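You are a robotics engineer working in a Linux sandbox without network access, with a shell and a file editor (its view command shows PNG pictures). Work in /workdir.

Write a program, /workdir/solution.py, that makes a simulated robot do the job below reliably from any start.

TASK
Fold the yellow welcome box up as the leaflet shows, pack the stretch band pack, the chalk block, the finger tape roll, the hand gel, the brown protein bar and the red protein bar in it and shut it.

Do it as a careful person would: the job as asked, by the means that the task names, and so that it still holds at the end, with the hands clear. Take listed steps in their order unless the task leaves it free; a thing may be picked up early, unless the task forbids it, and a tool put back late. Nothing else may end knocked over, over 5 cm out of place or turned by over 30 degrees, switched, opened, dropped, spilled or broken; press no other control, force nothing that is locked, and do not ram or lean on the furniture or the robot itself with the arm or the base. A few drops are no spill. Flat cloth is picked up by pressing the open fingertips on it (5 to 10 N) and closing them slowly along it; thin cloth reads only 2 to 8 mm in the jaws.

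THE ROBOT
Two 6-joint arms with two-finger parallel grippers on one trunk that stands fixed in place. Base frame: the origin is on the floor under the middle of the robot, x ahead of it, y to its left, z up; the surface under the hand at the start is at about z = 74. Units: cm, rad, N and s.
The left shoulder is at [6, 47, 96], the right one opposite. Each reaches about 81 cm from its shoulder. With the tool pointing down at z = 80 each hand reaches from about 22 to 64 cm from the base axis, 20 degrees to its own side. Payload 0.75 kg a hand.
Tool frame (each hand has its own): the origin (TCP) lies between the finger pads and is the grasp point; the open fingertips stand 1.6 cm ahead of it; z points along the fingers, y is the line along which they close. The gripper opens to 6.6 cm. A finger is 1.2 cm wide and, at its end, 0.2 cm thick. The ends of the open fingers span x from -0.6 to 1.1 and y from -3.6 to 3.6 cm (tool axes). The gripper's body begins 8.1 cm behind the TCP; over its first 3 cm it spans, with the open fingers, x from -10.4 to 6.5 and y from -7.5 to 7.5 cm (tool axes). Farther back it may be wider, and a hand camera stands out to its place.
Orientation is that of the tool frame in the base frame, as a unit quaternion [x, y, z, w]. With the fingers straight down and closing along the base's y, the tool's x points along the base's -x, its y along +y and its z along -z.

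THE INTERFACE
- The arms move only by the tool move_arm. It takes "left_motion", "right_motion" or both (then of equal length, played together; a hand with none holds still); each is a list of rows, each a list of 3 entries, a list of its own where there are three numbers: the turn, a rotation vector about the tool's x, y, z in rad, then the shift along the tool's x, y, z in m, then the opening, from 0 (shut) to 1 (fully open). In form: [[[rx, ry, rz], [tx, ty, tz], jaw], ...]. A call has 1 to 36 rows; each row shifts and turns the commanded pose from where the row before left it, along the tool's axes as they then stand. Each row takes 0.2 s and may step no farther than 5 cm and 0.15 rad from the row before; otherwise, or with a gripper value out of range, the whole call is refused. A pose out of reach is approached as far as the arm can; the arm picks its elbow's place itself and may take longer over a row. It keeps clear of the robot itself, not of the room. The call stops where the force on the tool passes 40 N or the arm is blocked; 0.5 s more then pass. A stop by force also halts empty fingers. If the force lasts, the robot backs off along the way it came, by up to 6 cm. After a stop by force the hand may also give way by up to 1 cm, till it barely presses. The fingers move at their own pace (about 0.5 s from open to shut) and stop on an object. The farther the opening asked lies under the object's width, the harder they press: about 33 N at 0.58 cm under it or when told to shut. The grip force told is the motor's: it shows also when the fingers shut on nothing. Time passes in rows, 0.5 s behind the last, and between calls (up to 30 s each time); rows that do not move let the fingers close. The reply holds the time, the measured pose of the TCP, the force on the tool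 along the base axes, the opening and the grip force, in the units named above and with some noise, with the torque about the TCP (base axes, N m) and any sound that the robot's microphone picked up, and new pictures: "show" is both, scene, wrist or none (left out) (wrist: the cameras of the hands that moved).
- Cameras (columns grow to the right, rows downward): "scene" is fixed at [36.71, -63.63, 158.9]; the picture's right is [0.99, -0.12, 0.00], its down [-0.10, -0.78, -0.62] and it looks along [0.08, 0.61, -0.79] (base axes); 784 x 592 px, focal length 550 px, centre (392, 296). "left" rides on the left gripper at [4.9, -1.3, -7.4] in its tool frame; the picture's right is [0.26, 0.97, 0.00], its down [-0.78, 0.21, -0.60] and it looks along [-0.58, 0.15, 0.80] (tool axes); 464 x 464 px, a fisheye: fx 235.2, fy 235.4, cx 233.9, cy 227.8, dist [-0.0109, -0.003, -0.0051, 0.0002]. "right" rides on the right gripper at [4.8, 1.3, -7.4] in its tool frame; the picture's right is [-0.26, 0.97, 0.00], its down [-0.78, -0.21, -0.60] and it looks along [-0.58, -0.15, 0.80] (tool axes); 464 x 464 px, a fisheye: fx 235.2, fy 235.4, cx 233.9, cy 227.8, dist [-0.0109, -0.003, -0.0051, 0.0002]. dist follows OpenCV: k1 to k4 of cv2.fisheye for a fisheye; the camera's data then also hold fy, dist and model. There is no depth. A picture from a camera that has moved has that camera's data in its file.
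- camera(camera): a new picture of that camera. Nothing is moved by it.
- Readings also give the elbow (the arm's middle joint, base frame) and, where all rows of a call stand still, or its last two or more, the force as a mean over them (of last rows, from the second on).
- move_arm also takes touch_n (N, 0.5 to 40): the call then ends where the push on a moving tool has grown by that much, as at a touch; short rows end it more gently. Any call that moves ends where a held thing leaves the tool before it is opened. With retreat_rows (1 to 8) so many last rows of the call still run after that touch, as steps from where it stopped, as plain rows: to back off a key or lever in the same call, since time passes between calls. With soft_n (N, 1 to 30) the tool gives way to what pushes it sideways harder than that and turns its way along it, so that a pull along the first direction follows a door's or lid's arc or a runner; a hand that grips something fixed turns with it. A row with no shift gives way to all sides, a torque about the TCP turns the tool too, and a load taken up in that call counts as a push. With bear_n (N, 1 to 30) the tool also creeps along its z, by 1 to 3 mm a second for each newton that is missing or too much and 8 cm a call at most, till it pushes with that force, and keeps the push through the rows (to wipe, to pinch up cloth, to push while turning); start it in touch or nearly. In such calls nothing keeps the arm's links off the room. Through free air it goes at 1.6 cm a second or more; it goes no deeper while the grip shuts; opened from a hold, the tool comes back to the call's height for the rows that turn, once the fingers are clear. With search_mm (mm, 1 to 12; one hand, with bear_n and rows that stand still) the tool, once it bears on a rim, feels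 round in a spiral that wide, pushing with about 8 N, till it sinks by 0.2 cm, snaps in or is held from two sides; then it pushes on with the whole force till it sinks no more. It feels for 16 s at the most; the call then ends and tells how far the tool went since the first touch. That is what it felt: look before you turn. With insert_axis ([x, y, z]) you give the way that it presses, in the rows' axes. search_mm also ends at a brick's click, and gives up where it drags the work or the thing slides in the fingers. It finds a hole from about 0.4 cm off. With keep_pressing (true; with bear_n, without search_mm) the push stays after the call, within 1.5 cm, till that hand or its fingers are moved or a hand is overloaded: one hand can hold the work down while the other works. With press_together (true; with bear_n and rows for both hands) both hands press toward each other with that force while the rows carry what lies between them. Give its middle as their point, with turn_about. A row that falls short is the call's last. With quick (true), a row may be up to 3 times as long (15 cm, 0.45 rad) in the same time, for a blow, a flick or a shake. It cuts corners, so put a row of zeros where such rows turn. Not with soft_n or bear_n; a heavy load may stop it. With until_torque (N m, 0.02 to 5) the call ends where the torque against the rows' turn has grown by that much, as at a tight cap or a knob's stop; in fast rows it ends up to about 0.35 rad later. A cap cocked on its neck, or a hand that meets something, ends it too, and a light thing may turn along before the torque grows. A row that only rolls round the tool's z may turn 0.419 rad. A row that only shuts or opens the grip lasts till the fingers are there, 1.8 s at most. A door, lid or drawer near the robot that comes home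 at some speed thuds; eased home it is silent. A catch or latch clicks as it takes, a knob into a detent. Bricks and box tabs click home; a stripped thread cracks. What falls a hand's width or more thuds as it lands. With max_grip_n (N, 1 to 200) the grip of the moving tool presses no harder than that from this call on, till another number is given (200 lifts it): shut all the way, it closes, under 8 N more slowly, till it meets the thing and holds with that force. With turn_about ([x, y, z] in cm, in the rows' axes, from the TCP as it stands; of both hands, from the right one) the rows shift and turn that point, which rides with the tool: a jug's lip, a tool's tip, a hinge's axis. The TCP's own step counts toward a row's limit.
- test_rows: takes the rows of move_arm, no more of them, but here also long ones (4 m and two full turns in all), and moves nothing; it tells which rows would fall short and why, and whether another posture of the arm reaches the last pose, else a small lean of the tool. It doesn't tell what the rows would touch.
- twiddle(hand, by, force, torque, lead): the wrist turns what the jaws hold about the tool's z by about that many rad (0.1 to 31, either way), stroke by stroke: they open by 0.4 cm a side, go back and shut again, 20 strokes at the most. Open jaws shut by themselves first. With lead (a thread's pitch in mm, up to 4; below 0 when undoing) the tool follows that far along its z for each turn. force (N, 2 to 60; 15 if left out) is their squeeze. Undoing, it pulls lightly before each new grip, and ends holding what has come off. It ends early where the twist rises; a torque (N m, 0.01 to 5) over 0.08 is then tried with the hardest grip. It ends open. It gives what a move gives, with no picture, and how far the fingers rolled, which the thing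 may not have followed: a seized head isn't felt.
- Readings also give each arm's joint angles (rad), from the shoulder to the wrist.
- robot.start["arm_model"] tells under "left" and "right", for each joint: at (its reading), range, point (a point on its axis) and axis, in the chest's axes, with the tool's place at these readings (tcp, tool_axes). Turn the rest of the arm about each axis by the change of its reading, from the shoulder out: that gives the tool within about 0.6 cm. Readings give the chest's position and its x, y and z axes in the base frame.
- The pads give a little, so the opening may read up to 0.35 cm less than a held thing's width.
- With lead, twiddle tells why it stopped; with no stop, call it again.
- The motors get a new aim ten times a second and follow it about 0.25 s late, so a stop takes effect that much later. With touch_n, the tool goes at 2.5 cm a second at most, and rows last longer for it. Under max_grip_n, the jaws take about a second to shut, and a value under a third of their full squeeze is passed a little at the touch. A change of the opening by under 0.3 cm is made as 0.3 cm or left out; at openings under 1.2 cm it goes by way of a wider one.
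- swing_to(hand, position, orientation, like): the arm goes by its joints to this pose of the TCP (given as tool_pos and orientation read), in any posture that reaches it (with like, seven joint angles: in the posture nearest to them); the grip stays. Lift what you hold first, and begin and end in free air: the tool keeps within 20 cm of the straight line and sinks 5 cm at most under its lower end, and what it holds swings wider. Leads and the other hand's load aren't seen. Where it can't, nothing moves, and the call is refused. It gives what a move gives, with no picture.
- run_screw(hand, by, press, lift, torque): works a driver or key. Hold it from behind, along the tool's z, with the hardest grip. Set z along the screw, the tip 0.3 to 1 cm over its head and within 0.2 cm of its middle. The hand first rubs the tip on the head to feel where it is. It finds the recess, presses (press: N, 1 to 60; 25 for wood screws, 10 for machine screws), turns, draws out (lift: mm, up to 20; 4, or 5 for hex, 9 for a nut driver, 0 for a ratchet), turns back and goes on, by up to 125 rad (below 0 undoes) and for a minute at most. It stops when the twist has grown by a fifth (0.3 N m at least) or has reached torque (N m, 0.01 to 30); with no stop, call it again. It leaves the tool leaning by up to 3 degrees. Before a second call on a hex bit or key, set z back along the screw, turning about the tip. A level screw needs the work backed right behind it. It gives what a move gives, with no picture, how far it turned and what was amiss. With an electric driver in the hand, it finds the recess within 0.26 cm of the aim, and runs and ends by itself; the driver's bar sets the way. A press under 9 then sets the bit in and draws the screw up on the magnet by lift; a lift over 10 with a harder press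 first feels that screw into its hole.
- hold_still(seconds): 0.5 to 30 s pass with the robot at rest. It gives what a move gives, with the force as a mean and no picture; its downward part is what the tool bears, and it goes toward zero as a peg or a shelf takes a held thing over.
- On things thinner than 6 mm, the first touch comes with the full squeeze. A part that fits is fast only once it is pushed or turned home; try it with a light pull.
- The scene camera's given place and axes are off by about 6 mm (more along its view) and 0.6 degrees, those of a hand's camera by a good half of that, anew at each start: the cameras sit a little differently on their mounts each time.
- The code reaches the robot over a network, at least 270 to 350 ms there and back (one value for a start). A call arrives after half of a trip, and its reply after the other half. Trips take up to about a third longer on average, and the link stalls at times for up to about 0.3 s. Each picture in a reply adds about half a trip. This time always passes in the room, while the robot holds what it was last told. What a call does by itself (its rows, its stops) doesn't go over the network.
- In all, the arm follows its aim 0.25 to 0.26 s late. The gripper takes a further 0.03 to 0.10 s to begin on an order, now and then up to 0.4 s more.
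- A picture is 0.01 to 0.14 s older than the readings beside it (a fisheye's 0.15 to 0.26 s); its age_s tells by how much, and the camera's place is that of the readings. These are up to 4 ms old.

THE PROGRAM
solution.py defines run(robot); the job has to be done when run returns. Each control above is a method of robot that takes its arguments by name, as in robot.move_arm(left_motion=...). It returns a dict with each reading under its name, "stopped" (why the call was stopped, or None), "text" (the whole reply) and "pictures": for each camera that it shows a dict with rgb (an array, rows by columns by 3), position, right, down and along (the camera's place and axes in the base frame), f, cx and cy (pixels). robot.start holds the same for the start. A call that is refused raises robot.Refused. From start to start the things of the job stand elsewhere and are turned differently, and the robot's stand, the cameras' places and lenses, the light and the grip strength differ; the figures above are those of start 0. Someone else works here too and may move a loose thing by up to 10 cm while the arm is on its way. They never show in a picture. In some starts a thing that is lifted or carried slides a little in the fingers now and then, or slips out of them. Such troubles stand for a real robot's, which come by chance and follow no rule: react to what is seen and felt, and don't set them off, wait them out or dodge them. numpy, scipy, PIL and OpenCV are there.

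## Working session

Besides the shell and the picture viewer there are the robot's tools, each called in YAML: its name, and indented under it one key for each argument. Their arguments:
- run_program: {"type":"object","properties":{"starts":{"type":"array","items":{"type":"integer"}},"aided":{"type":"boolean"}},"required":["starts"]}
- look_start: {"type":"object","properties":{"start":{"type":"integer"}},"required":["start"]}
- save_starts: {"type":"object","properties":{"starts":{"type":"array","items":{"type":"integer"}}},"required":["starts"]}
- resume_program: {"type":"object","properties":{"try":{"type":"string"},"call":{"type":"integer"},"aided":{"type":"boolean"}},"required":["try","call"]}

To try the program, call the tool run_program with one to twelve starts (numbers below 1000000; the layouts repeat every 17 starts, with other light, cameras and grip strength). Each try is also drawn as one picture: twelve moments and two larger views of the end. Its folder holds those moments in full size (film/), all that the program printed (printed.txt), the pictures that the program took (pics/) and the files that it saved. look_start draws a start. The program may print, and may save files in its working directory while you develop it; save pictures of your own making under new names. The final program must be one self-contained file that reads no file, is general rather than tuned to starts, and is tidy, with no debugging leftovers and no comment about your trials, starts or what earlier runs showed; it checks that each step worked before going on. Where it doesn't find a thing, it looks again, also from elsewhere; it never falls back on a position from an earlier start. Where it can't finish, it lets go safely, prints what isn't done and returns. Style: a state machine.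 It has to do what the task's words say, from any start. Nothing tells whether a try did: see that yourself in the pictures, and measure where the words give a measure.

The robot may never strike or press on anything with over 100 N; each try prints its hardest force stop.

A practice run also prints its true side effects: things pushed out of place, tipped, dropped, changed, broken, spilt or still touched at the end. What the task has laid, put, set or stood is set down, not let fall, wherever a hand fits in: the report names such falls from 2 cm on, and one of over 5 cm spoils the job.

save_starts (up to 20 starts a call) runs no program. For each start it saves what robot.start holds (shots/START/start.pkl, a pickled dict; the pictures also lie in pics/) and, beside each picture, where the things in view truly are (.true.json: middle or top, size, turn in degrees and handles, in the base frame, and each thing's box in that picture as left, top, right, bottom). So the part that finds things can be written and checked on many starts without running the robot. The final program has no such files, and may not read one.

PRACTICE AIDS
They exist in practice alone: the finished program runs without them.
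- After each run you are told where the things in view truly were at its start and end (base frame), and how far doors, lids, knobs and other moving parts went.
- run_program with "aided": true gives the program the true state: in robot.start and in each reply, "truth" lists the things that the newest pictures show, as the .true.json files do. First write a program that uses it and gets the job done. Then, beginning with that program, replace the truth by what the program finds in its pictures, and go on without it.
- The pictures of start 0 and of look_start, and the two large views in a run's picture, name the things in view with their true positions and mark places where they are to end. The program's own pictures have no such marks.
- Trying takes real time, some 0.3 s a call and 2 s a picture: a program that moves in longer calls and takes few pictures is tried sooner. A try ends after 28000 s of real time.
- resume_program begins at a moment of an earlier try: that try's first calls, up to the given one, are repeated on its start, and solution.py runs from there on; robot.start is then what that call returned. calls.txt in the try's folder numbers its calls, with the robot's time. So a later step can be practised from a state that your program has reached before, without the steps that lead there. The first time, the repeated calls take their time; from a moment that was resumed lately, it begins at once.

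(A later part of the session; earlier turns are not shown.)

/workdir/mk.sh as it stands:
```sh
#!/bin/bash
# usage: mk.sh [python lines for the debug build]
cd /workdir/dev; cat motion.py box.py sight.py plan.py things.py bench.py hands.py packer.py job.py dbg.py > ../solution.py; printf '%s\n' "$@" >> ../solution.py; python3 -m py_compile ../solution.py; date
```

resume_program:
  try: "121_start6"
  call: 521
  aided: true

```text
start 6: the program ran to its end; ended at 1681 s after 200 calls; force stops 0; side effects: none; picture: runs/122_start6/film.png
truly, at the start (base frame, cm): yellow welcome box middle [27.8, -27.5, 74.1], turned 130.0 degrees; stretch band pack middle [58.0, 0.4, 75.0], turned -52.0 degrees; yellow welcome box inside top [27.7, -27.6, 74.3], turned 130.0 degrees; chalk block middle [53.7, -7.7, 75.1], turned -145.0 degrees; finger tape roll middle [64.0, -9.6, 75.2], turned -128.0 degrees; hand gel middle [52.1, -18.4, 75.0], turned -43.0 degrees; brown protein bar middle [38.8, -1.3, 74.9], turned -34.0 degrees; red protein bar middle [45.5, 1.5, 74.9], turned -38.0 degrees; yellow welcome box left side middle [36.4, -37.7, 74.1], turned to 0.0 degrees (shut 90.0, open 0.0); yellow welcome box left front ear middle [45.0, -30.5, 74.1], turned to -0.0 degrees (shut 90.0, open 0.0); box leaflet middle [59.5, -46.1, 87.3], turned -146.0 degrees; yellow welcome box left back ear middle [27.8, -45.0, 74.1], turned to 0.0 degrees (shut 90.0, open 0.0); yellow welcome box front wall middle [36.5, -20.1, 74.1], turned to -0.0 degrees (shut 90.0, open 0.0); yellow welcome box right front ear middle [27.8, -10.0, 74.1], turned to -0.0 degrees (shut 90.0, open 0.0); yellow welcome box back wall middle [19.0, -34.8, 74.1], turned to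 -0.0 degrees (shut 90.0, open 0.0); yellow welcome box wall top middle [38.9, -18.1, 74.1], turned to -0.0 degrees (shut 90.0, open 0.0)
truly, at the end (base frame, cm): yellow welcome box inside top [37.8, -1.6, 74.3], turned 175.0 degrees; yellow welcome box wall top middle [38.6, 6.8, 79.7], turned to 86.0 degrees (shut 90.0, open 0.0); yellow welcome box front wall middle [38.6, 7.2, 76.9], turned to 89.5 degrees (shut 90.0, open 0.0); yellow welcome box inner wall middle [38.6, 6.5, 77.0], turned to 93.3 degrees (shut 90.0, open 0.0); yellow welcome box lid flap middle [38.5, 6.0, 76.7], turned to 85.2 degrees (shut 90.0, open 0.0); box leaflet middle [59.5, -46.1, 87.3], turned -146.0 degrees; yellow welcome box right side middle [27.2, -0.5, 76.9], turned to 89.8 degrees (shut 90.0, open 0.0); yellow welcome box right lid wing middle [27.7, -1.0, 77.2], turned to 92.6 degrees (shut 90.0, open 0.0); yellow welcome box lid middle [37.8, -2.2, 79.3], turned to 94.5 degrees (shut 90.0, open 0.0); yellow welcome box back wall middle [37.0, -10.2, 76.9], turned to 87.8 degrees (shut 90.0, open 0.0); dumbbell bar middle [62.6, 18.0, 76.1], turned 44.0 degrees; yellow welcome box left lid wing middle [47.9, -2.9, 77.2], turned to 91.5 degrees (shut 90.0, open 0.0); yellow welcome box left side middle [48.4, -2.5, 76.9], turned to 90.8 degrees (shut 90.0, open 0.0); star collar middle [64.7, 7.4, 74.9], turned -101.0 degrees
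truly, parts that move: yellow welcome box left side turns from 90 (shut) to 0 (open) degrees: 0 at the start, 0 to 148.9 on the way, 90.8 at the end; yellow welcome box left front ear turns from 90 (shut) to 0 (open) degrees: -0 at the start, -36.4 to 150.2 on the way, 89.6 at the end; yellow welcome box left back ear turns from 90 (shut) to 0 (open) degrees: 0 at the start, -36.4 to 149.6 on the way, 89.5 at the end; yellow welcome box front wall turns from 90 (shut) to 0 (open) degrees: -0 at the start, -0.1 to 90.5 on the way, 89.5 at the end; yellow welcome box right front ear turns from 90 (shut) to 0 (open) degrees: -0 at the start, -31.4 to 146.7 on the way, 89.6 at the end; yellow welcome box back wall turns from 90 (shut) to 0 (open) degrees: -0 at the start, -0.2 to 90.5 on the way, 87.8 at the end; yellow welcome box wall top turns from 90 (shut) to 0 (open) degrees: -0 at the start, -0.2 to 97.3 on the way, 86 at the end; yellow welcome box left lid wing turns from 90 (shut) to 0 (open) degrees: 0 at the start, 0 to 155.3 on the way, 91.5 at the end
#721 The box is folded, packed and shut.
```

```bash
cd /workdir && cut -c1-170 runs/122_start6/dbg.txt | sed 's/ [fn][bf]e=[89][0-9]//g; s/ [fn]s=[89][0-9]//g' | grep -v 'set_to_work [lr]' | grep -v 'put_down' | grep -v 'pick_up' | grep -v '  I ' | sed -n 1,125p
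```

```text
== MARK raise_back #521 t=1233
#521   choose straddle [25] [1.92] 0.0s
#525   V [ 53.56 -16.92] -105.1 q 0.78 {} T 53.1 -16.3 -105/0 front=90 inner=94 rim=86
#526 straddle r d [-0.12  0.05 -0.02] F [-6. -3.  1.] op 3.36 
#529 straddle r d [ 0.06 -0.07  0.11] F [-5. -2.  2.] op 3.36 
#530 haul r d [0.28 0.01 0.14] F [-4. -2.  3.] op 0.22 
#532 haul r d [ 0.18 -0.02  0.2 ] F [-8. -8.  3.] op 0.22 
#533 haul r d [-0.1   0.11 -0.11] F [-7. -6.  2.] op 3.42 
#536   V [38.18 -2.77] -5.9 q 0.98 {} T 37.8 -2.7 -5/0 front=90 inner=94 rim=86
#536   choose set_to_work [0, 0, 21, 10, -90, -15] [2.3  0.76] 1.6s
#541   V [38.03 -3.45] -5.8 q 0.92 {} T 37.8 -2.7 -5/0 front=90 inner=94 rim=86 tuck=68
#542 raise_back r d [ 0.13  0.14 -0.01] F [-2. -1.  3.] op 5.04 
#543 grip_card r d [ 0.27  0.28 -0.01] F [-1. -1.  4.] op 0.22 
#544 raise_back r d [ 0.07 -0.22 -0.04] F [ -7. -10.   2.] op 0.22 
#545 raise_back r d [ 0.1   0.02 -0.1 ] F [ 5.  3. -1.] op 5.02 
#548 raise_back r d [ 0.11 -0.04  0.01] F [-4. -5.  3.] op 0.00 
#550 raise_back r d [ 0.22 -0.13  0.  ] F [ 4.  0. -4.] op 0.00 
#554   V [38.12 -2.92] -6.0 q 0.94 0.93 {'back': 38} T 37.8 -2.7 -5/0 back=38 front=90 inner=94 rim=86 tuck=67
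== MARK pack #554 t=1329
#562   choose choose_grasp [0, 0, 25, 0, 1.5, np.float64(-3.198)] [-0.26] 1.1s
#573   V [38.07 -2.81] -6.0 q 0.96 {} T 37.8 -2.7 -5/0 front=90 inner=94 rim=86 tuck=67
#580   P stretc True off [0.3 0.5 1.2] yaw 92.0 tilt 0
== MARK pack2 #580 t=1381
#584   choose choose_grasp [270, 0, 10, 0, 1.5, 0] [1.29] 0.3s
#597   V [38.14 -3.12] -6.1 q 0.87 {} T 37.9 -2.8 -5/0 back=38 front=90 inner=94 nw=94 rim=86
#604   P chalk  True off [-0.2  0.2  1.3] yaw 179.0 tilt 0
== MARK pack3 #604 t=1429
#609   choose choose_grasp [240, 0, 10, 0, 1.5, 0] [0.98] 1.9s
#621   V [38.25 -2.86] -6.2 q 0.62 0.04 0.05 0.03 0.03 0.07 {} T 37.9 -2.8 -5/0 back=38 front=90 inner=94 rim=86
#628   P finger True off [-0.2  0.3  1.4] yaw 18.0 tilt 0
== MARK pack4 #628 t=1480
#633   choose choose_grasp [180, 0, 10, 0, 1.5, np.float64(0.0)] [1.51] 0.9s
#645   V [38.17 -2.96] -5.8 q 1.0 {} T 37.9 -2.8 -5/0 back=38 front=90 inner=94 rim=86
#652   P hand g True off [-0.1 -0.5  3.3] yaw 90.0 tilt 0
== MARK pack5 #652 t=1526
#660   choose choose_grasp [0, 0, 10, 0, 1.5, np.float64(0.0)] [0.8] 1.2s
#670   V [38.19 -2.98] -5.8 q 0.9 {} T 37.9 -2.8 -5/0 back=38 front=90 inner=94 rim=86 tuck=67
#677   P brown  True off [-0.   0.3  3.4] yaw 90.0 tilt 0
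== MARK pack6 #677 t=1575
#681   choose choose_grasp [0, 0, 25, 0, 1.5, np.float64(0.0)] [0.93] 1.2s
#692   V [38.31 -2.64] -6.1 q 0.81 {} T 37.9 -2.8 -5/0 back=38 front=90 inner=94 rim=86 tuck=67
#699   P red pr True off [0.3 0.1 3.5] yaw 91.0 tilt 0
== MARK pack7 #699 t=1615
== MARK shut_lid #699 t=1615
#701   V [38.19 -2.94] -6.1 q 0.93 0.97 {'back': 36} T 37.9 -2.8 -5/0 back=38 front=90 inner=94 rim=86 tuck=67
#703   V [37.44 -2.53] -5.6 q 0.92 {} T 37.9 -2.8 -5/0 front=90 inner=94 rim=86 tuck=67
#704 tuck_lid_in l d [ 0.09  0.07 -0.02] F [-4.  4.  4.] op 6.56 
#706 tuck_lid_in r d [0.21 0.09 0.26] F [-2. -5.  2.] op 0.00 
#707 tuck_lid_in l d [-0.05  0.06 -0.03] F [-6.  6. -1.] op 4.96 
#708 tuck_lid_in l d [ 0.25  0.17 -0.12] F [ 0. -1.  2.] op 4.67 
#709 tuck_lid_in r d [0.04 0.11 0.06] F [-2. -3.  4.] op 6.55 
#710 tuck_lid_in r d [ 0.26 -0.13  0.09] F [-4. -4.  3.] op 6.55 
#711 tuck_lid_in l d [ 0.15 -0.02  0.01] F [ 4. -3. -3.] op 4.02 
#712 tuck_lid_in r d [ 0.26 -0.04 -0.  ] F [ 4.  3. -3.] op 6.55 
#714 press_lid l d [ 0.08 -0.1   0.15] F [ 1. -0.  4.] op 3.05 
#715 press_lid l d [-0.07  0.01 -0.54] F [ 3. -4.  9.] op 3.04 
#719   V [38.18 -1.6 ] -5.5 q 0.89 0.93 {'back': 86, 'lid': 94} T 37.8 -1.5 -5/0 back=88 fw=92 front=90 inner=93 lid=94 rim=86 tuck=85
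== MARK finish #719 t=1672
!! #721 The box is folded, packed and shut.
```

View /workdir/runs/122_start6/film.png

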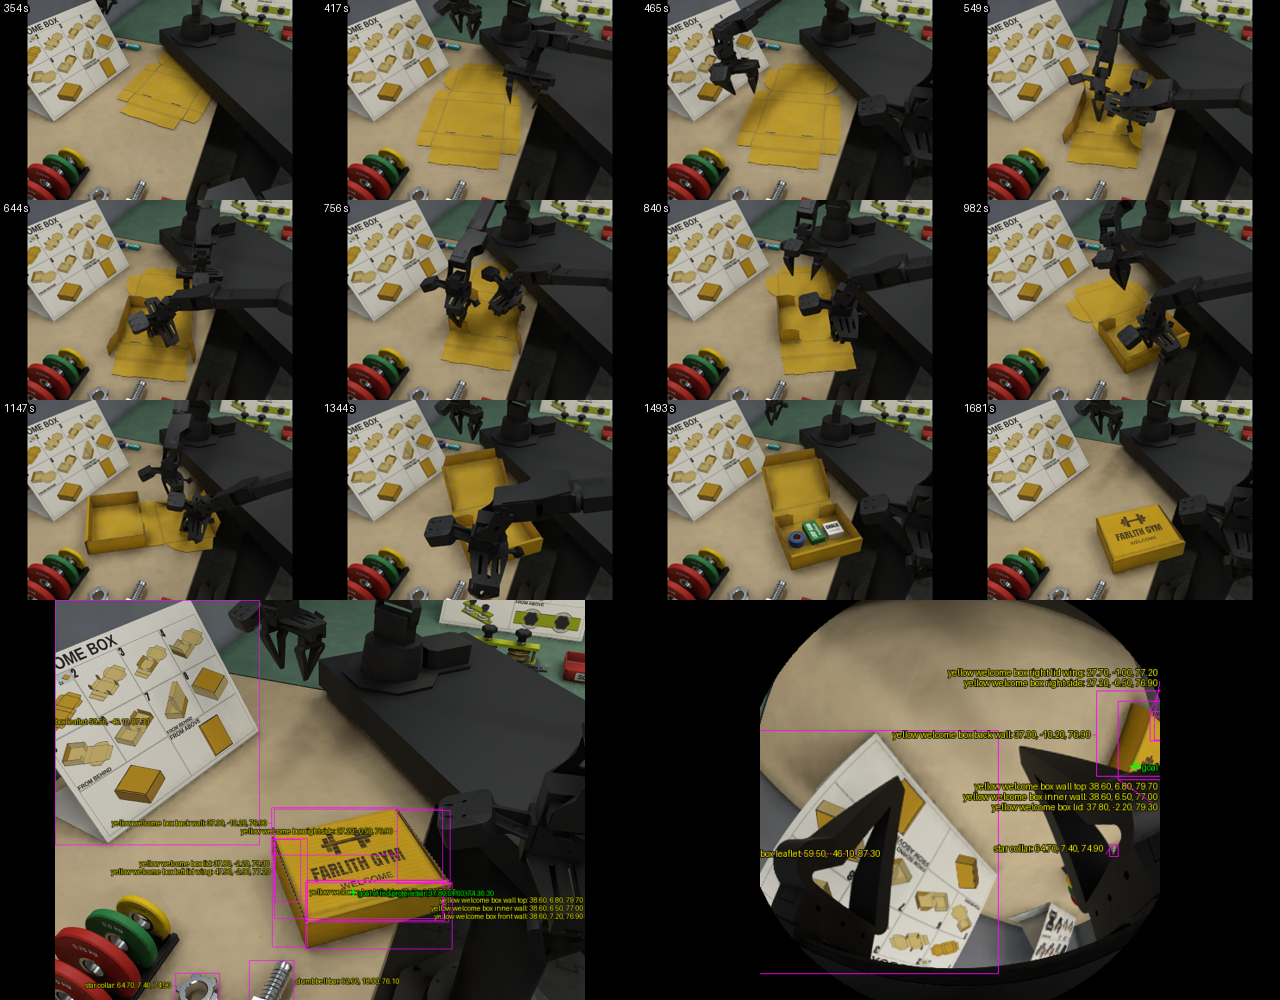

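```bash
cd /workdir && ./mk.sh && cp -r dev dev122
```

```text
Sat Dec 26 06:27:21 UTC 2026
```

run_program:
  starts: [23,40,57,74,180,181,182,183,184,185,186,187]
  aided: true

```text
start 23: the program ran to its end; ended at 1595 s after 645 calls; force stops 0; side effects: none; picture: runs/123_start23/film.png
truly, at the start (base frame, cm): yellow welcome box middle [27.8, -27.5, 74.1], turned 130.0 degrees; stretch band pack middle [58.0, 0.4, 75.0], turned -52.0 degrees; yellow welcome box inside top [27.7, -27.6, 74.3], turned 130.0 degrees; chalk block middle [53.7, -7.7, 75.1], turned -145.0 degrees; finger tape roll middle [64.0, -9.6, 75.2], turned -128.0 degrees; hand gel middle [52.1, -18.4, 75.0], turned -43.0 degrees; brown protein bar middle [38.8, -1.3, 74.9], turned -34.0 degrees; red protein bar middle [45.5, 1.6, 74.9], turned -38.0 degrees; yellow welcome box front wall middle [36.5, -20.1, 74.1], turned to -0.0 degrees (shut 90.0, open 0.0); yellow welcome box wall top middle [38.9, -18.1, 74.1], turned to -0.0 degrees (shut 90.0, open 0.0); yellow welcome box inner wall middle [41.2, -16.2, 74.1], turned to -0.0 degrees (shut 90.0, open 0.0); yellow welcome box left front ear middle [45.0, -30.5, 74.1], turned to -0.0 degrees (shut 90.0, open 0.0); yellow welcome box left side middle [36.4, -37.7, 74.1], turned to 0.0 degrees (shut 90.0, open 0.0); yellow welcome box right front ear middle [27.8, -10.0, 74.1], turned to -0.0 degrees (shut 90.0, open 0.0); yellow welcome box right side middle [19.1, -17.2, 74.1], turned to 0.0 degrees (shut 90.0, open 0.0); yellow welcome box back wall middle [19.1, -34.8, 74.1], turned to -0.0 degrees (shut 90.0, open 0.0)
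truly, at the end (base frame, cm): yellow welcome box middle [37.7, -2.2, 74.1], turned 175.0 degrees; stretch band pack middle [69.6, 35.6, 75.0], turned 45.0 degrees; yellow welcome box inside top [37.7, -2.4, 74.3], turned 175.0 degrees; chalk block middle [40.0, -74.8, 75.1], turned 136.0 degrees; finger tape roll middle [34.7, -70.0, 75.2], turned 159.0 degrees; hand gel middle [29.8, -65.2, 75.0], turned -45.0 degrees; brown protein bar middle [61.3, 27.2, 74.9], turned 46.0 degrees; red protein bar middle [52.8, 18.7, 74.9], turned 46.0 degrees; yellow welcome box lid flap middle [35.6, -26.7, 90.5], turned to 66.4 degrees (shut 90.0, open 0.0); yellow welcome box lid middle [36.1, -21.3, 82.9], turned to 2.4 degrees (shut 90.0, open 0.0); yellow welcome box right lid wing middle [26.2, -19.3, 84.8], turned to 93.7 degrees (shut 90.0, open 0.0); yellow welcome box left lid wing middle [46.2, -20.9, 84.8], turned to 93.5 degrees (shut 90.0, open 0.0); yellow welcome box wall top middle [38.4, 6.1, 79.7], turned to 84.2 degrees (shut 90.0, open 0.0); yellow welcome box right front ear middle [30.7, 6.7, 76.9], turned to 89.6 degrees (shut 90.0, open 0.0); yellow welcome box front wall middle [38.4, 6.4, 76.9], turned to 89.5 degrees (shut 90.0, open 0.0); yellow welcome box inner wall middle [38.3, 5.7, 77.0], turned to 95.0 degrees (shut 90.0, open 0.0)
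truly, parts that move: yellow welcome box front wall turns from 90 (shut) to 0 (open) degrees: -0 at the start, -0.1 to 90.5 on the way, 89.5 at the end; yellow welcome box wall top turns from 90 (shut) to 0 (open) degrees: -0 at the start, -0.3 to 98 on the way, 84.2 at the end; yellow welcome box inner wall turns from 90 (shut) to 0 (open) degrees: -0 at the start, -0 to 109.9 on the way, 95 at the end; yellow welcome box left front ear turns from 90 (shut) to 0 (open) degrees: -0 at the start, -56.3 to 150.1 on the way, 89.6 at the end; yellow welcome box left side turns from 90 (shut) to 0 (open) degrees: 0 at the start, 0 to 154.3 on the way, 90.2 at the end; yellow welcome box right front ear turns from 90 (shut) to 0 (open) degrees: -0 at the start, -43.8 to 149.8 on the way, 89.6 at the end; yellow welcome box right side turns from 90 (shut) to 0 (open) degrees: 0 at the start, 0 to 150.7 on the way, 89.8 at the end; yellow welcome box back wall turns from 90 (shut) to 0 (open) degrees: -0 at the start, -0.2 to 90.5 on the way, 38.6 at the end
#262 turn_ears: the jaws miss the far back ear
#275 turn_ears: the jaws miss the far back ear
#288 turn_ears: the jaws miss the far back ear
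#314 turn_ears: the jaws miss the near back ear
#327 turn_ears: the jaws miss the near back ear
#594 pack: a place is out of reach
#606 pack: a place is out of reach
#618 pack: a place is out of reach
#630 pack: a place is out of reach
#642 pack: a place is out of reach
#644 Not done: the stretch band pack is not packed; the chalk block is not packed; the finger tape roll is not packed; the hand gel is not packed; the brown protein bar is not packed; the red protein bar is not packed; the lid is not shut

start 40: the program ran to its end; ended at 727 s after 323 calls; force stops 0; side effects: none; picture: runs/123_start40/film.png
truly, at the start (base frame, cm): yellow welcome box middle [27.8, -27.5, 74.1], turned 130.0 degrees; stretch band pack middle [58.0, 0.4, 75.0], turned -52.0 degrees; yellow welcome box inside top [27.7, -27.6, 74.3], turned 130.0 degrees; chalk block middle [53.7, -7.7, 75.1], turned -145.0 degrees; finger tape roll middle [64.0, -9.6, 75.2], turned -128.0 degrees; hand gel middle [52.1, -18.4, 75.0], turned -43.0 degrees; brown protein bar middle [38.8, -1.3, 74.9], turned -34.0 degrees; red protein bar middle [45.5, 1.5, 74.9], turned -38.0 degrees; yellow welcome box front wall middle [36.5, -20.1, 74.1], turned to -0.0 degrees (shut 90.0, open 0.0); yellow welcome box wall top middle [38.9, -18.1, 74.1], turned to -0.0 degrees (shut 90.0, open 0.0); yellow welcome box inner wall middle [41.2, -16.2, 74.1], turned to -0.0 degrees (shut 90.0, open 0.0); yellow welcome box left front ear middle [45.0, -30.5, 74.1], turned to -0.0 degrees (shut 90.0, open 0.0); yellow welcome box left side middle [36.4, -37.7, 74.1], turned to 0.0 degrees (shut 90.0, open 0.0); yellow welcome box right front ear middle [27.8, -10.0, 74.1], turned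 to -0.0 degrees (shut 90.0, open 0.0); yellow welcome box right side middle [19.1, -17.2, 74.1], turned to 0.0 degrees (shut 90.0, open 0.0); yellow welcome box back wall middle [19.0, -34.8, 74.1], turned to -0.0 degrees (shut 90.0, open 0.0)
truly, at the end (base frame, cm): yellow welcome box middle [41.0, -12.0, 74.1], turned 148.0 degrees; yellow welcome box inside top [40.9, -12.1, 74.3], turned 148.0 degrees; chalk block middle [39.0, -73.8, 75.1], turned 135.0 degrees; finger tape roll middle [34.1, -69.2, 75.2], turned 147.0 degrees; hand gel middle [29.2, -64.5, 75.0], turned -44.0 degrees; red protein bar middle [52.3, 18.1, 74.9], turned 45.0 degrees; yellow welcome box left lid wing middle [39.7, -37.8, 74.2], turned to 0.2 degrees (shut 90.0, open 0.0); yellow welcome box lid middle [29.3, -31.0, 74.1], turned to -0.0 degrees (shut 90.0, open 0.0); yellow welcome box lid flap middle [23.9, -39.9, 74.2], turned to 0.3 degrees (shut 90.0, open 0.0); yellow welcome box left back ear middle [44.7, -27.4, 76.9], turned to -11.3 degrees (shut 90.0, open 0.0); yellow welcome box back wall middle [35.0, -21.7, 74.1], turned to 0.0 degrees (shut 90.0, open 0.0); yellow welcome box right lid wing middle [18.6, -24.9, 74.2], turned to 0.2 degrees (shut 90.0, open 0.0); yellow welcome box right front ear middle [36.9, 3.6, 76.9], turned to -18.7 degrees (shut 90.0, open 0.0); yellow welcome box right back ear middle [25.3, -15.4, 76.9], turned to -18.6 degrees (shut 90.0, open 0.0); box leaflet middle [59.5, -46.1, 87.3], turned -146.0 degrees; yellow welcome box left side middle [50.1, -17.6, 76.9], turned to 89.8 degrees (shut 90.0, open 0.0)
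truly, parts that move: yellow welcome box front wall turns from 90 (shut) to 0 (open) degrees: -0 at the start, -0 to 0.1 on the way, 0.1 at the end; yellow welcome box wall top turns from 90 (shut) to 0 (open) degrees: -0 at the start, -0.3 to -0 on the way, -0.2 at the end; yellow welcome box inner wall turns from 90 (shut) to 0 (open) degrees: -0 at the start, -0 to 0.3 on the way, 0.2 at the end; yellow welcome box left front ear turns from 90 (shut) to 0 (open) degrees: -0 at the start, -55.2 to -0 on the way, -27 at the end; yellow welcome box left side turns from 90 (shut) to 0 (open) degrees: 0 at the start, 0 to 154 on the way, 89.8 at the end; yellow welcome box right front ear turns from 90 (shut) to 0 (open) degrees: -0 at the start, -38.9 to -0 on the way, -18.7 at the end; yellow welcome box right side turns from 90 (shut) to 0 (open) degrees: 0 at the start, 0 to 149.5 on the way, 88.3 at the end; yellow welcome box back wall turns from 90 (shut) to 0 (open) degrees: -0 at the start, -0 to 0.1 on the way, 0 at the end
#266 turn_ears: the jaws miss the far back ear
#279 turn_ears: the jaws miss the far back ear
#292 turn_ears: the jaws miss the far back ear
#305 turn_ears: the jaws miss the far back ear
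#318 turn_ears: the jaws miss the far back ear
#321 Not done: the box is not folded up; the stretch band pack is not packed; the chalk block is not packed; the finger tape roll is not packed; the hand gel is not packed; the brown protein bar is not packed; the red protein bar is not packed; the lid is not shut

start 57: the program ran to its end; ended at 1485 s after 594 calls; force stops 1, the hardest at 40 N; side effects: none; picture: runs/123_start57/film.png
truly, at the start (base frame, cm): yellow welcome box middle [27.8, -27.5, 74.1], turned 130.0 degrees; stretch band pack middle [58.0, 0.4, 75.0], turned -52.0 degrees; yellow welcome box inside top [27.7, -27.6, 74.3], turned 130.0 degrees; chalk block middle [53.7, -7.7, 75.1], turned -145.0 degrees; finger tape roll middle [64.0, -9.6, 75.2], turned -128.0 degrees; hand gel middle [52.1, -18.4, 75.0], turned -43.0 degrees; brown protein bar middle [38.8, -1.3, 74.9], turned -34.0 degrees; red protein bar middle [45.5, 1.5, 74.9], turned -38.0 degrees; box leaflet middle [59.5, -46.1, 87.3], turned -146.0 degrees; yellow welcome box right front ear middle [27.8, -10.0, 74.1], turned to -0.0 degrees (shut 90.0, open 0.0); yellow welcome box left side middle [36.4, -37.7, 74.1], turned to 0.0 degrees (shut 90.0, open 0.0); yellow welcome box left front ear middle [45.0, -30.5, 74.1], turned to -0.0 degrees (shut 90.0, open 0.0); yellow welcome box inner wall middle [41.2, -16.2, 74.1], turned to -0.0 degrees (shut 90.0, open 0.0); yellow welcome box wall top middle [38.9, -18.1, 74.1], turned to -0.0 degrees (shut 90.0, open 0.0); yellow welcome box front wall middle [36.5, -20.1, 74.1], turned to -0.0 degrees (shut 90.0, open 0.0); yellow welcome box left back ear middle [27.8, -45.0, 74.1], turned to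 0.0 degrees (shut 90.0, open 0.0)
truly, at the end (base frame, cm): yellow welcome box middle [37.7, -2.9, 74.1], turned 176.0 degrees; stretch band pack middle [69.5, 35.5, 75.0], turned 46.0 degrees; yellow welcome box inside top [37.6, -3.1, 74.3], turned 176.0 degrees; chalk block middle [41.2, -76.2, 75.1], turned 136.0 degrees; finger tape roll middle [36.2, -71.2, 75.2], turned 163.0 degrees; hand gel middle [31.4, -66.3, 75.0], turned -45.0 degrees; brown protein bar middle [61.4, 27.3, 74.9], turned 46.0 degrees; red protein bar middle [52.5, 18.8, 74.9], turned 46.0 degrees; yellow welcome box lid flap middle [35.8, -28.1, 89.9], turned to 64.2 degrees (shut 90.0, open 0.0); yellow welcome box lid middle [36.3, -22.3, 82.6], turned to 0.1 degrees (shut 90.0, open 0.0); yellow welcome box right lid wing middle [26.3, -20.5, 84.5], turned to 94.4 degrees (shut 90.0, open 0.0); yellow welcome box left lid wing middle [46.3, -21.9, 84.5], turned to 94.1 degrees (shut 90.0, open 0.0); yellow welcome box wall top middle [38.3, 5.4, 79.7], turned to 85.4 degrees (shut 90.0, open 0.0); yellow welcome box right front ear middle [30.6, 6.0, 76.9], turned to 89.6 degrees (shut 90.0, open 0.0); yellow welcome box front wall middle [38.3, 5.8, 76.9], turned to 89.5 degrees (shut 90.0, open 0.0); yellow welcome box inner wall middle [38.2, 5.0, 77.0], turned to 93.8 degrees (shut 90.0, open 0.0)
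truly, parts that move: yellow welcome box right front ear turns from 90 (shut) to 0 (open) degrees: -0 at the start, -48.7 to 149.9 on the way, 89.6 at the end; yellow welcome box left side turns from 90 (shut) to 0 (open) degrees: 0 at the start, 0 to 156.5 on the way, 90.4 at the end; yellow welcome box left front ear turns from 90 (shut) to 0 (open) degrees: -0 at the start, -63.5 to 150.1 on the way, 89.6 at the end; yellow welcome box inner wall turns from 90 (shut) to 0 (open) degrees: -0 at the start, -0 to 109 on the way, 93.8 at the end; yellow welcome box wall top turns from 90 (shut) to 0 (open) degrees: -0 at the start, -0.2 to 98.1 on the way, 85.4 at the end; yellow welcome box front wall turns from 90 (shut) to 0 (open) degrees: -0 at the start, -0.1 to 90.6 on the way, 89.5 at the end; yellow welcome box left back ear turns from 90 (shut) to 0 (open) degrees: 0 at the start, -63.5 to 148.3 on the way, 88.3 at the end; yellow welcome box back wall turns from 90 (shut) to 0 (open) degrees: -0 at the start, -0.2 to 38.1 on the way, 38.1 at the end
#159 STOP stopped in row 4 (right hand): the force on the tool passed its limit at 40 N (the readings are from after the stop); the commande
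#159 fetch_blank: an arm was stopped
#543 pack: a place is out of reach
#555 pack: a place is out of reach
#567 pack: a place is out of reach
#579 pack: a place is out of reach
#591 pack: a place is out of reach
#593 Not done: the stretch band pack is not packed; the chalk block is not packed; the finger tape roll is not packed; the hand gel is not packed; the brown protein bar is not packed; the red protein bar is not packed; the lid is not shut

start 74: the program ran to its end; ended at 1803 s after 794 calls; force stops 0; side effects: stretch band pack was let fall 2 cm into its place; picture: runs/123_start74/film.png
truly, at the start (base frame, cm): yellow welcome box middle [27.8, -27.5, 74.1], turned 130.0 degrees; stretch band pack middle [58.0, 0.4, 75.0], turned -52.0 degrees; yellow welcome box inside top [27.7, -27.6, 74.3], turned 130.0 degrees; chalk block middle [53.7, -7.7, 75.1], turned -145.0 degrees; finger tape roll middle [64.0, -9.6, 75.2], turned -128.0 degrees; hand gel middle [52.1, -18.4, 75.0], turned -43.0 degrees; brown protein bar middle [38.8, -1.3, 74.9], turned -34.0 degrees; red protein bar middle [45.5, 1.5, 74.9], turned -38.0 degrees; yellow welcome box left side middle [36.4, -37.7, 74.1], turned to 0.0 degrees (shut 90.0, open 0.0); yellow welcome box left front ear middle [45.0, -30.5, 74.1], turned to -0.0 degrees (shut 90.0, open 0.0); yellow welcome box left back ear middle [27.8, -45.0, 74.1], turned to 0.0 degrees (shut 90.0, open 0.0); yellow welcome box front wall middle [36.5, -20.1, 74.1], turned to -0.0 degrees (shut 90.0, open 0.0); yellow welcome box wall top middle [38.9, -18.1, 74.1], turned to -0.0 degrees (shut 90.0, open 0.0); yellow welcome box back wall middle [19.0, -34.8, 74.1], turned to -0.0 degrees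 (shut 90.0, open 0.0); box leaflet middle [59.5, -46.1, 87.3], turned -146.0 degrees; yellow welcome box inner wall middle [41.2, -16.2, 74.1], turned to -0.0 degrees (shut 90.0, open 0.0)
truly, at the end (base frame, cm): yellow welcome box middle [37.7, -2.6, 74.1], turned 175.0 degrees; stretch band pack middle [68.1, 33.4, 75.9], turned 42.0 degrees; yellow welcome box inside top [37.7, -2.7, 74.3], turned 175.0 degrees; chalk block middle [40.0, -75.1, 75.1], turned 135.0 degrees; finger tape roll middle [34.5, -69.8, 75.2], turned 166.0 degrees; hand gel middle [29.8, -64.7, 75.0], turned -44.0 degrees; brown protein bar middle [61.6, 27.2, 74.9], turned 46.0 degrees; red protein bar middle [53.0, 18.9, 74.9], turned 47.0 degrees; yellow welcome box lid flap middle [35.7, -27.7, 89.9], turned to 65.9 degrees (shut 90.0, open 0.0); yellow welcome box lid middle [36.2, -21.9, 82.6], turned to -0.1 degrees (shut 90.0, open 0.0); yellow welcome box right lid wing middle [26.3, -20.1, 84.5], turned to 95.0 degrees (shut 90.0, open 0.0); yellow welcome box left lid wing middle [46.4, -21.7, 84.5], turned to 92.1 degrees (shut 90.0, open 0.0); yellow welcome box wall top middle [38.4, 5.7, 79.7], turned to 84.6 degrees (shut 90.0, open 0.0); yellow welcome box right front ear middle [30.7, 6.3, 76.9], turned to 89.6 degrees (shut 90.0, open 0.0); yellow welcome box front wall middle [38.4, 6.1, 76.9], turned to 89.5 degrees (shut 90.0, open 0.0); yellow welcome box inner wall middle [38.3, 5.4, 77.0], turned to 94.6 degrees (shut 90.0, open 0.0)
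truly, parts that move: yellow welcome box left side turns from 90 (shut) to 0 (open) degrees: 0 at the start, 0 to 155.4 on the way, 90.1 at the end; yellow welcome box left front ear turns from 90 (shut) to 0 (open) degrees: -0 at the start, -60.2 to 150.7 on the way, 89.6 at the end; yellow welcome box left back ear turns from 90 (shut) to 0 (open) degrees: 0 at the start, -60.2 to 149.3 on the way, 89 at the end; yellow welcome box front wall turns from 90 (shut) to 0 (open) degrees: -0 at the start, -0.1 to 90.3 on the way, 89.5 at the end; yellow welcome box wall top turns from 90 (shut) to 0 (open) degrees: -0 at the start, -0.3 to 97.4 on the way, 84.6 at the end; yellow welcome box back wall turns from 90 (shut) to 0 (open) degrees: -0 at the start, -0.5 to 90.5 on the way, 38.2 at the end; yellow welcome box inner wall turns from 90 (shut) to 0 (open) degrees: -0 at the start, -0 to 109.7 on the way, 94.6 at the end; yellow welcome box left lid wing turns from 90 (shut) to 0 (open) degrees: 0 at the start, 0 to 154.7 on the way, 92.1 at the end
#63 clear_bench: the brown protein bar has moved
#578 STOP stopped in row 5 (left hand): the held thing left the tool; the commanded pose is now the measured one
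#578 pack: an arm was stopped
#634 pack: the stretch band pack is not to be seen
#686 pack: the stretch band pack is not to be seen
#738 pack: the stretch band pack is not to be seen
#790 pack: the stretch band pack is not to be seen
#792 Not done: the stretch band pack is not packed; the chalk block is not packed; the finger tape roll is not packed; the hand gel is not packed; the brown protein bar is not packed; the red protein bar is not packed; the lid is not shut

start 180: the program ran to its end; ended at 1311 s after 564 calls; force stops 0; side effects: none; picture: runs/123_start180/film.png
truly, at the start (base frame, cm): yellow welcome box middle [41.7, 0.0, 74.1], turned -157.0 degrees; stretch band pack middle [48.4, 33.2, 75.0], turned 3.0 degrees; yellow welcome box inside top [41.8, -0.1, 74.3], turned -157.0 degrees; chalk block middle [45.5, 26.0, 75.1], turned -97.0 degrees; finger tape roll middle [59.5, 31.9, 75.2], turned -92.0 degrees; hand gel middle [55.0, 24.2, 75.0], turned 7.0 degrees; brown protein bar middle [32.7, 26.4, 74.9], turned -17.0 degrees; red protein bar middle [34.9, 34.2, 74.9], turned -5.0 degrees; yellow welcome box right front ear middle [25.0, 5.3, 74.1], turned to -0.0 degrees (shut 90.0, open 0.0); yellow welcome box right side middle [29.3, -5.1, 74.1], turned to 0.0 degrees (shut 90.0, open 0.0); yellow welcome box front wall middle [37.3, 10.6, 74.1], turned to -0.0 degrees (shut 90.0, open 0.0); yellow welcome box wall top middle [36.1, 13.4, 74.1], turned to -0.0 degrees (shut 90.0, open 0.0); yellow welcome box inner wall middle [35.0, 16.2, 74.1], turned to -0.0 degrees (shut 90.0, open 0.0); yellow welcome box right back ear middle [33.7, -15.5, 74.1], turned to 0.0 degrees (shut 90.0, open 0.0); yellow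 welcome box back wall middle [46.1, -10.5, 74.1], turned to -0.0 degrees (shut 90.0, open 0.0); yellow welcome box left front ear middle [49.8, 15.6, 74.1], turned to -0.0 degrees (shut 90.0, open 0.0)
truly, at the end (base frame, cm): yellow welcome box inside top [40.1, 4.4, 74.3], turned -179.0 degrees; yellow welcome box wall top middle [40.0, 12.9, 79.7], turned to 84.4 degrees (shut 90.0, open 0.0); yellow welcome box front wall middle [40.0, 13.2, 76.9], turned to 89.5 degrees (shut 90.0, open 0.0); dumbbell bar middle [36.5, 52.0, 76.1], turned 89.0 degrees; star collar middle [45.5, 46.0, 74.9], turned -56.0 degrees; yellow welcome box inner wall middle [40.0, 12.5, 77.0], turned to 95.4 degrees (shut 90.0, open 0.0); yellow welcome box lid flap middle [40.0, 12.1, 77.1], turned to 86.3 degrees (shut 90.0, open 0.0); small yellow plate middle [56.5, 40.5, 78.6], turned 0.0 degrees; medium green plate middle [56.5, 44.9, 79.6], turned 0.0 degrees; large red plate middle [56.5, 49.3, 80.3], turned 0.0 degrees; yellow welcome box right side middle [29.5, 4.4, 76.9], turned to 90.0 degrees (shut 90.0, open 0.0); yellow welcome box right lid wing middle [29.9, 4.0, 77.4], turned to 89.3 degrees (shut 90.0, open 0.0); yellow welcome box lid middle [40.1, 3.8, 79.5], turned to 93.0 degrees (shut 90.0, open 0.0); yellow welcome box back wall middle [40.2, -4.2, 76.9], turned to 87.7 degrees (shut 90.0, open 0.0); star collar middle [45.5, 57.0, 74.9], turned -90.0 degrees; large red plate middle [56.5, 53.7, 80.3], turned 0.0 degrees
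truly, parts that move: yellow welcome box right front ear turns from 90 (shut) to 0 (open) degrees: -0 at the start, -45.9 to 149.3 on the way, 89.6 at the end; yellow welcome box right side turns from 90 (shut) to 0 (open) degrees: 0 at the start, 0 to 151.2 on the way, 90 at the end; yellow welcome box front wall turns from 90 (shut) to 0 (open) degrees: -0 at the start, -0.1 to 90 on the way, 89.5 at the end; yellow welcome box wall top turns from 90 (shut) to 0 (open) degrees: -0 at the start, -0 to 97.5 on the way, 84.4 at the end; yellow welcome box inner wall turns from 90 (shut) to 0 (open) degrees: -0 at the start, -0 to 109.6 on the way, 95.4 at the end; yellow welcome box right back ear turns from 90 (shut) to 0 (open) degrees: 0 at the start, -45.9 to 149.2 on the way, 89.5 at the end; yellow welcome box back wall turns from 90 (shut) to 0 (open) degrees: -0 at the start, -0.1 to 90.5 on the way, 87.7 at the end; yellow welcome box left front ear turns from 90 (shut) to 0 (open) degrees: -0 at the start, -60.6 to 150.1 on the way, 89.6 at the end
#116 turn_ears: the jaws miss the far back ear
#162 turn_ears: the jaws miss the near back ear
#220 turn_ears: the jaws miss the near front ear
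#564 The box is folded, packed and shut.

start 181: the program ran to its end; ended at 1221 s after 495 calls; force stops 0; side effects: none; picture: runs/123_start181/film.png
truly, at the start (base frame, cm): yellow welcome box middle [41.0, -3.5, 74.1], turned 167.0 degrees; stretch band pack middle [49.1, 32.9, 75.0], turned 14.0 degrees; yellow welcome box inside top [41.0, -3.7, 74.3], turned 167.0 degrees; chalk block middle [47.5, 22.2, 75.1], turned -65.0 degrees; finger tape roll middle [59.7, 35.1, 75.2], turned -83.0 degrees; hand gel middle [57.9, 25.6, 75.0], turned 10.0 degrees; brown protein bar middle [33.8, 22.7, 74.9], turned 10.0 degrees; red protein bar middle [34.6, 33.3, 74.9], turned 13.0 degrees; medium green plate middle [56.5, 44.9, 79.6], turned 0.0 degrees; small yellow plate middle [56.5, 40.5, 78.6], turned 0.0 degrees; star collar middle [45.5, 46.0, 74.9], turned -56.0 degrees; yellow welcome box right side middle [28.0, -0.4, 74.1], turned to 0.0 degrees (shut 90.0, open 0.0); dumbbell bar middle [36.5, 52.0, 76.1], turned 89.0 degrees; large red plate middle [56.5, 49.3, 80.3], turned 0.0 degrees; yellow welcome box right front ear middle [30.6, 10.6, 74.1], turned to -0.0 degrees (shut 90.0, open 0.0); yellow welcome box right back ear middle [25.4, -11.3, 74.1], turned to 0.0 degrees (shut 90.0, open 0.0)
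truly, at the end (base frame, cm): yellow welcome box inside top [40.6, 4.0, 74.3], turned -179.0 degrees; yellow welcome box wall top middle [40.5, 12.6, 79.7], turned to 85.7 degrees (shut 90.0, open 0.0); yellow welcome box front wall middle [40.5, 12.9, 76.9], turned to 89.5 degrees (shut 90.0, open 0.0); star collar middle [45.5, 46.0, 74.9], turned -56.0 degrees; yellow welcome box inner wall middle [40.5, 12.2, 77.0], turned to 93.5 degrees (shut 90.0, open 0.0); dumbbell bar middle [36.5, 52.0, 76.1], turned 89.0 degrees; yellow welcome box lid flap middle [40.5, 11.7, 76.7], turned to 85.4 degrees (shut 90.0, open 0.0); small yellow plate middle [56.5, 40.5, 78.6], turned 0.0 degrees; medium green plate middle [56.5, 44.9, 79.6], turned 0.0 degrees; large red plate middle [56.5, 49.3, 80.3], turned 0.0 degrees; yellow welcome box right side middle [29.9, 4.1, 76.9], turned to 89.9 degrees (shut 90.0, open 0.0); yellow welcome box lid middle [40.6, 3.5, 79.3], turned to 94.5 degrees (shut 90.0, open 0.0); yellow welcome box right lid wing middle [30.4, 3.6, 77.2], turned to 91.0 degrees (shut 90.0, open 0.0); yellow welcome box back wall middle [40.7, -4.6, 76.9], turned to 87.9 degrees (shut 90.0, open 0.0); star collar middle [45.5, 57.0, 74.9], turned -90.0 degrees; large red plate middle [56.5, 53.7, 80.3], turned 0.0 degrees
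truly, parts that move: yellow welcome box right side turns from 90 (shut) to 0 (open) degrees: 0 at the start, 0 to 152.6 on the way, 89.9 at the end; yellow welcome box right front ear turns from 90 (shut) to 0 (open) degrees: -0 at the start, -50.9 to 150.3 on the way, 89.6 at the end; yellow welcome box right back ear turns from 90 (shut) to 0 (open) degrees: 0 at the start, -50.8 to 148.2 on the way, 89.5 at the end; yellow welcome box lid flap turns from 90 (shut) to 0 (open) degrees: 0 at the start, -0.1 to 121 on the way, 85.4 at the end; yellow welcome box lid turns from 90 (shut) to 0 (open) degrees: 0 at the start, -0.9 to 94.5 on the way, 94.5 at the end; yellow welcome box right lid wing turns from 90 (shut) to 0 (open) degrees: 0 at the start, 0 to 154.6 on the way, 91 at the end; yellow welcome box left lid wing turns from 90 (shut) to 0 (open) degrees: 0 at the start, 0 to 159 on the way, 93.5 at the end; yellow welcome box back wall turns from 90 (shut) to 0 (open) degrees: -0 at the start, -0.2 to 90.4 on the way, 87.9 at the end
#114 turn_ears: the jaws miss the far front ear
#127 turn_ears: the jaws miss the far front ear
#153 turn_ears: the jaws miss the near front ear
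#166 turn_ears: the jaws miss the near front ear
#179 turn_ears: the jaws miss the near front ear
#495 The box is folded, packed and shut.

start 182: the program ran to its end; ended at 1156 s after 479 calls; force stops 0; side effects: none; picture: runs/123_start182/film.png
truly, at the start (base frame, cm): yellow welcome box middle [39.9, -2.0, 74.1], turned -169.0 degrees; stretch band pack middle [46.4, 34.9, 75.0], turned 7.0 degrees; yellow welcome box inside top [39.9, -2.2, 74.3], turned -169.0 degrees; chalk block middle [46.8, 24.5, 75.1], turned -88.0 degrees; finger tape roll middle [58.7, 34.5, 75.2], turned -88.0 degrees; hand gel middle [55.7, 25.5, 75.0], turned -17.0 degrees; brown protein bar middle [34.8, 27.7, 74.9], turned 4.0 degrees; red protein bar middle [33.5, 34.1, 74.9], turned 2.0 degrees; dumbbell bar middle [36.5, 52.0, 76.1], turned 89.0 degrees; yellow welcome box right side middle [26.7, -4.5, 74.1], turned to 0.0 degrees (shut 90.0, open 0.0); yellow welcome box right front ear middle [24.6, 6.5, 74.1], turned to -0.0 degrees (shut 90.0, open 0.0); star collar middle [45.5, 46.0, 74.9], turned -56.0 degrees; yellow welcome box right back ear middle [28.8, -15.6, 74.1], turned to 0.0 degrees (shut 90.0, open 0.0); yellow welcome box front wall middle [37.7, 9.2, 74.1], turned to -0.0 degrees (shut 90.0, open 0.0); medium green plate middle [56.5, 44.9, 79.6], turned 0.0 degrees; yellow welcome box wall top middle [37.2, 12.2, 74.1], turned to -0.0 degrees (shut 90.0, open 0.0)
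truly, at the end (base frame, cm): yellow welcome box inside top [41.3, 4.4, 74.3], turned 180.0 degrees; yellow welcome box wall top middle [41.3, 12.9, 79.7], turned to 85.0 degrees (shut 90.0, open 0.0); yellow welcome box front wall middle [41.3, 13.2, 76.9], turned to 89.5 degrees (shut 90.0, open 0.0); dumbbell bar middle [36.5, 52.0, 76.1], turned 89.0 degrees; yellow welcome box inner wall middle [41.3, 12.5, 77.0], turned to 94.2 degrees (shut 90.0, open 0.0); yellow welcome box lid flap middle [41.3, 12.0, 77.4], turned to 87.7 degrees (shut 90.0, open 0.0); small yellow plate middle [56.5, 40.5, 78.6], turned 0.0 degrees; medium green plate middle [56.5, 44.9, 79.6], turned 0.0 degrees; large red plate middle [56.5, 49.3, 80.3], turned 0.0 degrees; yellow welcome box right lid wing middle [31.2, 4.2, 77.5], turned to 93.4 degrees (shut 90.0, open 0.0); yellow welcome box right side middle [30.6, 4.6, 76.9], turned to 89.8 degrees (shut 90.0, open 0.0); yellow welcome box lid middle [41.2, 3.8, 79.7], turned to 92.1 degrees (shut 90.0, open 0.0); yellow welcome box back wall middle [41.2, -4.3, 76.9], turned to 87.7 degrees (shut 90.0, open 0.0); star collar middle [45.5, 57.0, 74.9], turned -90.0 degrees; large red plate middle [56.5, 53.7, 80.3], turned 0.0 degrees; yellow welcome box left side middle [51.9, 4.4, 76.9], turned to 89.6 degrees (shut 90.0, open 0.0)
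truly, parts that move: yellow welcome box right side turns from 90 (shut) to 0 (open) degrees: 0 at the start, 0 to 153.1 on the way, 89.8 at the end; yellow welcome box right front ear turns from 90 (shut) to 0 (open) degrees: -0 at the start, -52.7 to 150.4 on the way, 89.6 at the end; yellow welcome box right back ear turns from 90 (shut) to 0 (open) degrees: 0 at the start, -52.7 to 148.7 on the way, 89.5 at the end; yellow welcome box front wall turns from 90 (shut) to 0 (open) degrees: -0 at the start, -0.1 to 89.9 on the way, 89.5 at the end; yellow welcome box wall top turns from 90 (shut) to 0 (open) degrees: -0 at the start, -0 to 97.2 on the way, 85 at the end; yellow welcome box right lid wing turns from 90 (shut) to 0 (open) degrees: 0 at the start, 0 to 158.4 on the way, 93.4 at the end; yellow welcome box lid flap turns from 90 (shut) to 0 (open) degrees: 0 at the start, 0 to 120.8 on the way, 87.7 at the end; yellow welcome box lid turns from 90 (shut) to 0 (open) degrees: 0 at the start, -0.9 to 92.1 on the way, 92.1 at the end
#115 turn_ears: the jaws miss the far back ear
#479 The box is folded, packed and shut.

start 183: the program ran to its end; ended at 1240 s after 539 calls; force stops 0; side effects: none; picture: runs/123_start183/film.png
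truly, at the start (base frame, cm): yellow welcome box middle [40.7, -0.6, 74.1], turned -170.0 degrees; stretch band pack middle [47.5, 32.7, 75.0], turned -12.0 degrees; yellow welcome box inside top [40.7, -0.8, 74.3], turned -170.0 degrees; chalk block middle [47.0, 25.0, 75.1], turned -93.0 degrees; finger tape roll middle [56.8, 32.7, 75.2], turned -96.0 degrees; hand gel middle [59.8, 21.4, 75.0], turned -12.0 degrees; brown protein bar middle [33.4, 25.0, 74.9], turned 11.0 degrees; red protein bar middle [33.7, 34.6, 74.9], turned 9.0 degrees; star collar middle [45.5, 46.0, 74.9], turned -56.0 degrees; small yellow plate middle [56.5, 40.5, 78.6], turned 0.0 degrees; medium green plate middle [56.5, 44.9, 79.6], turned 0.0 degrees; yellow welcome box right side middle [27.4, -2.9, 74.1], turned to 0.0 degrees (shut 90.0, open 0.0); dumbbell bar middle [36.5, 52.0, 76.1], turned 89.0 degrees; large red plate middle [56.5, 49.3, 80.3], turned 0.0 degrees; yellow welcome box right front ear middle [25.5, 8.2, 74.1], turned to -0.0 degrees (shut 90.0, open 0.0); large red plate middle [56.5, 53.7, 80.3], turned 0.0 degrees
truly, at the end (base frame, cm): yellow welcome box inside top [41.7, 3.6, 74.3], turned -179.0 degrees; yellow welcome box wall top middle [41.6, 12.1, 79.7], turned to 81.6 degrees (shut 90.0, open 0.0); star collar middle [45.5, 46.0, 74.9], turned -56.0 degrees; yellow welcome box front wall middle [41.6, 12.4, 76.9], turned to 89.6 degrees (shut 90.0, open 0.0); dumbbell bar middle [36.5, 52.0, 76.1], turned 89.0 degrees; yellow welcome box inner wall middle [41.6, 11.7, 77.0], turned to 97.5 degrees (shut 90.0, open 0.0); yellow welcome box lid flap middle [41.6, 11.2, 76.7], turned to 85.4 degrees (shut 90.0, open 0.0); small yellow plate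 middle [56.5, 40.5, 78.6], turned 0.0 degrees; medium green plate middle [56.5, 44.9, 79.6], turned 0.0 degrees; large red plate middle [56.5, 49.3, 80.3], turned 0.0 degrees; yellow welcome box right side middle [31.1, 3.6, 76.9], turned to 89.8 degrees (shut 90.0, open 0.0); yellow welcome box right lid wing middle [31.5, 3.1, 77.2], turned to 89.1 degrees (shut 90.0, open 0.0); yellow welcome box lid middle [41.7, 3.0, 79.3], turned to 94.4 degrees (shut 90.0, open 0.0); yellow welcome box back wall middle [41.9, -5.0, 76.9], turned to 87.8 degrees (shut 90.0, open 0.0); star collar middle [45.5, 57.0, 74.9], turned -90.0 degrees; large red plate middle [56.5, 53.7, 80.3], turned 0.0 degrees
truly, parts that move: yellow welcome box right side turns from 90 (shut) to 0 (open) degrees: 0 at the start, 0 to 147.4 on the way, 89.8 at the end; yellow welcome box right front ear turns from 90 (shut) to 0 (open) degrees: -0 at the start, -30 to 150 on the way, 89.6 at the end; yellow welcome box right lid wing turns from 90 (shut) to 0 (open) degrees: 0 at the start, 0 to 152 on the way, 89.1 at the end; yellow welcome box lid flap turns from 90 (shut) to 0 (open) degrees: 0 at the start, 0 to 121.2 on the way, 85.4 at the end; yellow welcome box lid turns from 90 (shut) to 0 (open) degrees: 0 at the start, -0.5 to 94.5 on the way, 94.4 at the end; yellow welcome box right back ear turns from 90 (shut) to 0 (open) degrees: 0 at the start, -30 to 149.2 on the way, 89.5 at the end; yellow welcome box back wall turns from 90 (shut) to 0 (open) degrees: -0 at the start, -0.1 to 90.4 on the way, 87.8 at the end; yellow welcome box front wall turns from 90 (shut) to 0 (open) degrees: -0 at the start, -0.1 to 90.5 on the way, 89.6 at the end
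#116 turn_ears: the jaws miss the far back ear
#148 turn_ears: the jaws miss the far back ear
#200 turn_ears: the jaws miss the near front ear
#486 STOP stopped in row 10 (left hand): the held thing left the tool; the commanded pose is now the measured one
#486 pack: an arm was stopped
#539 The box is folded, packed and shut.

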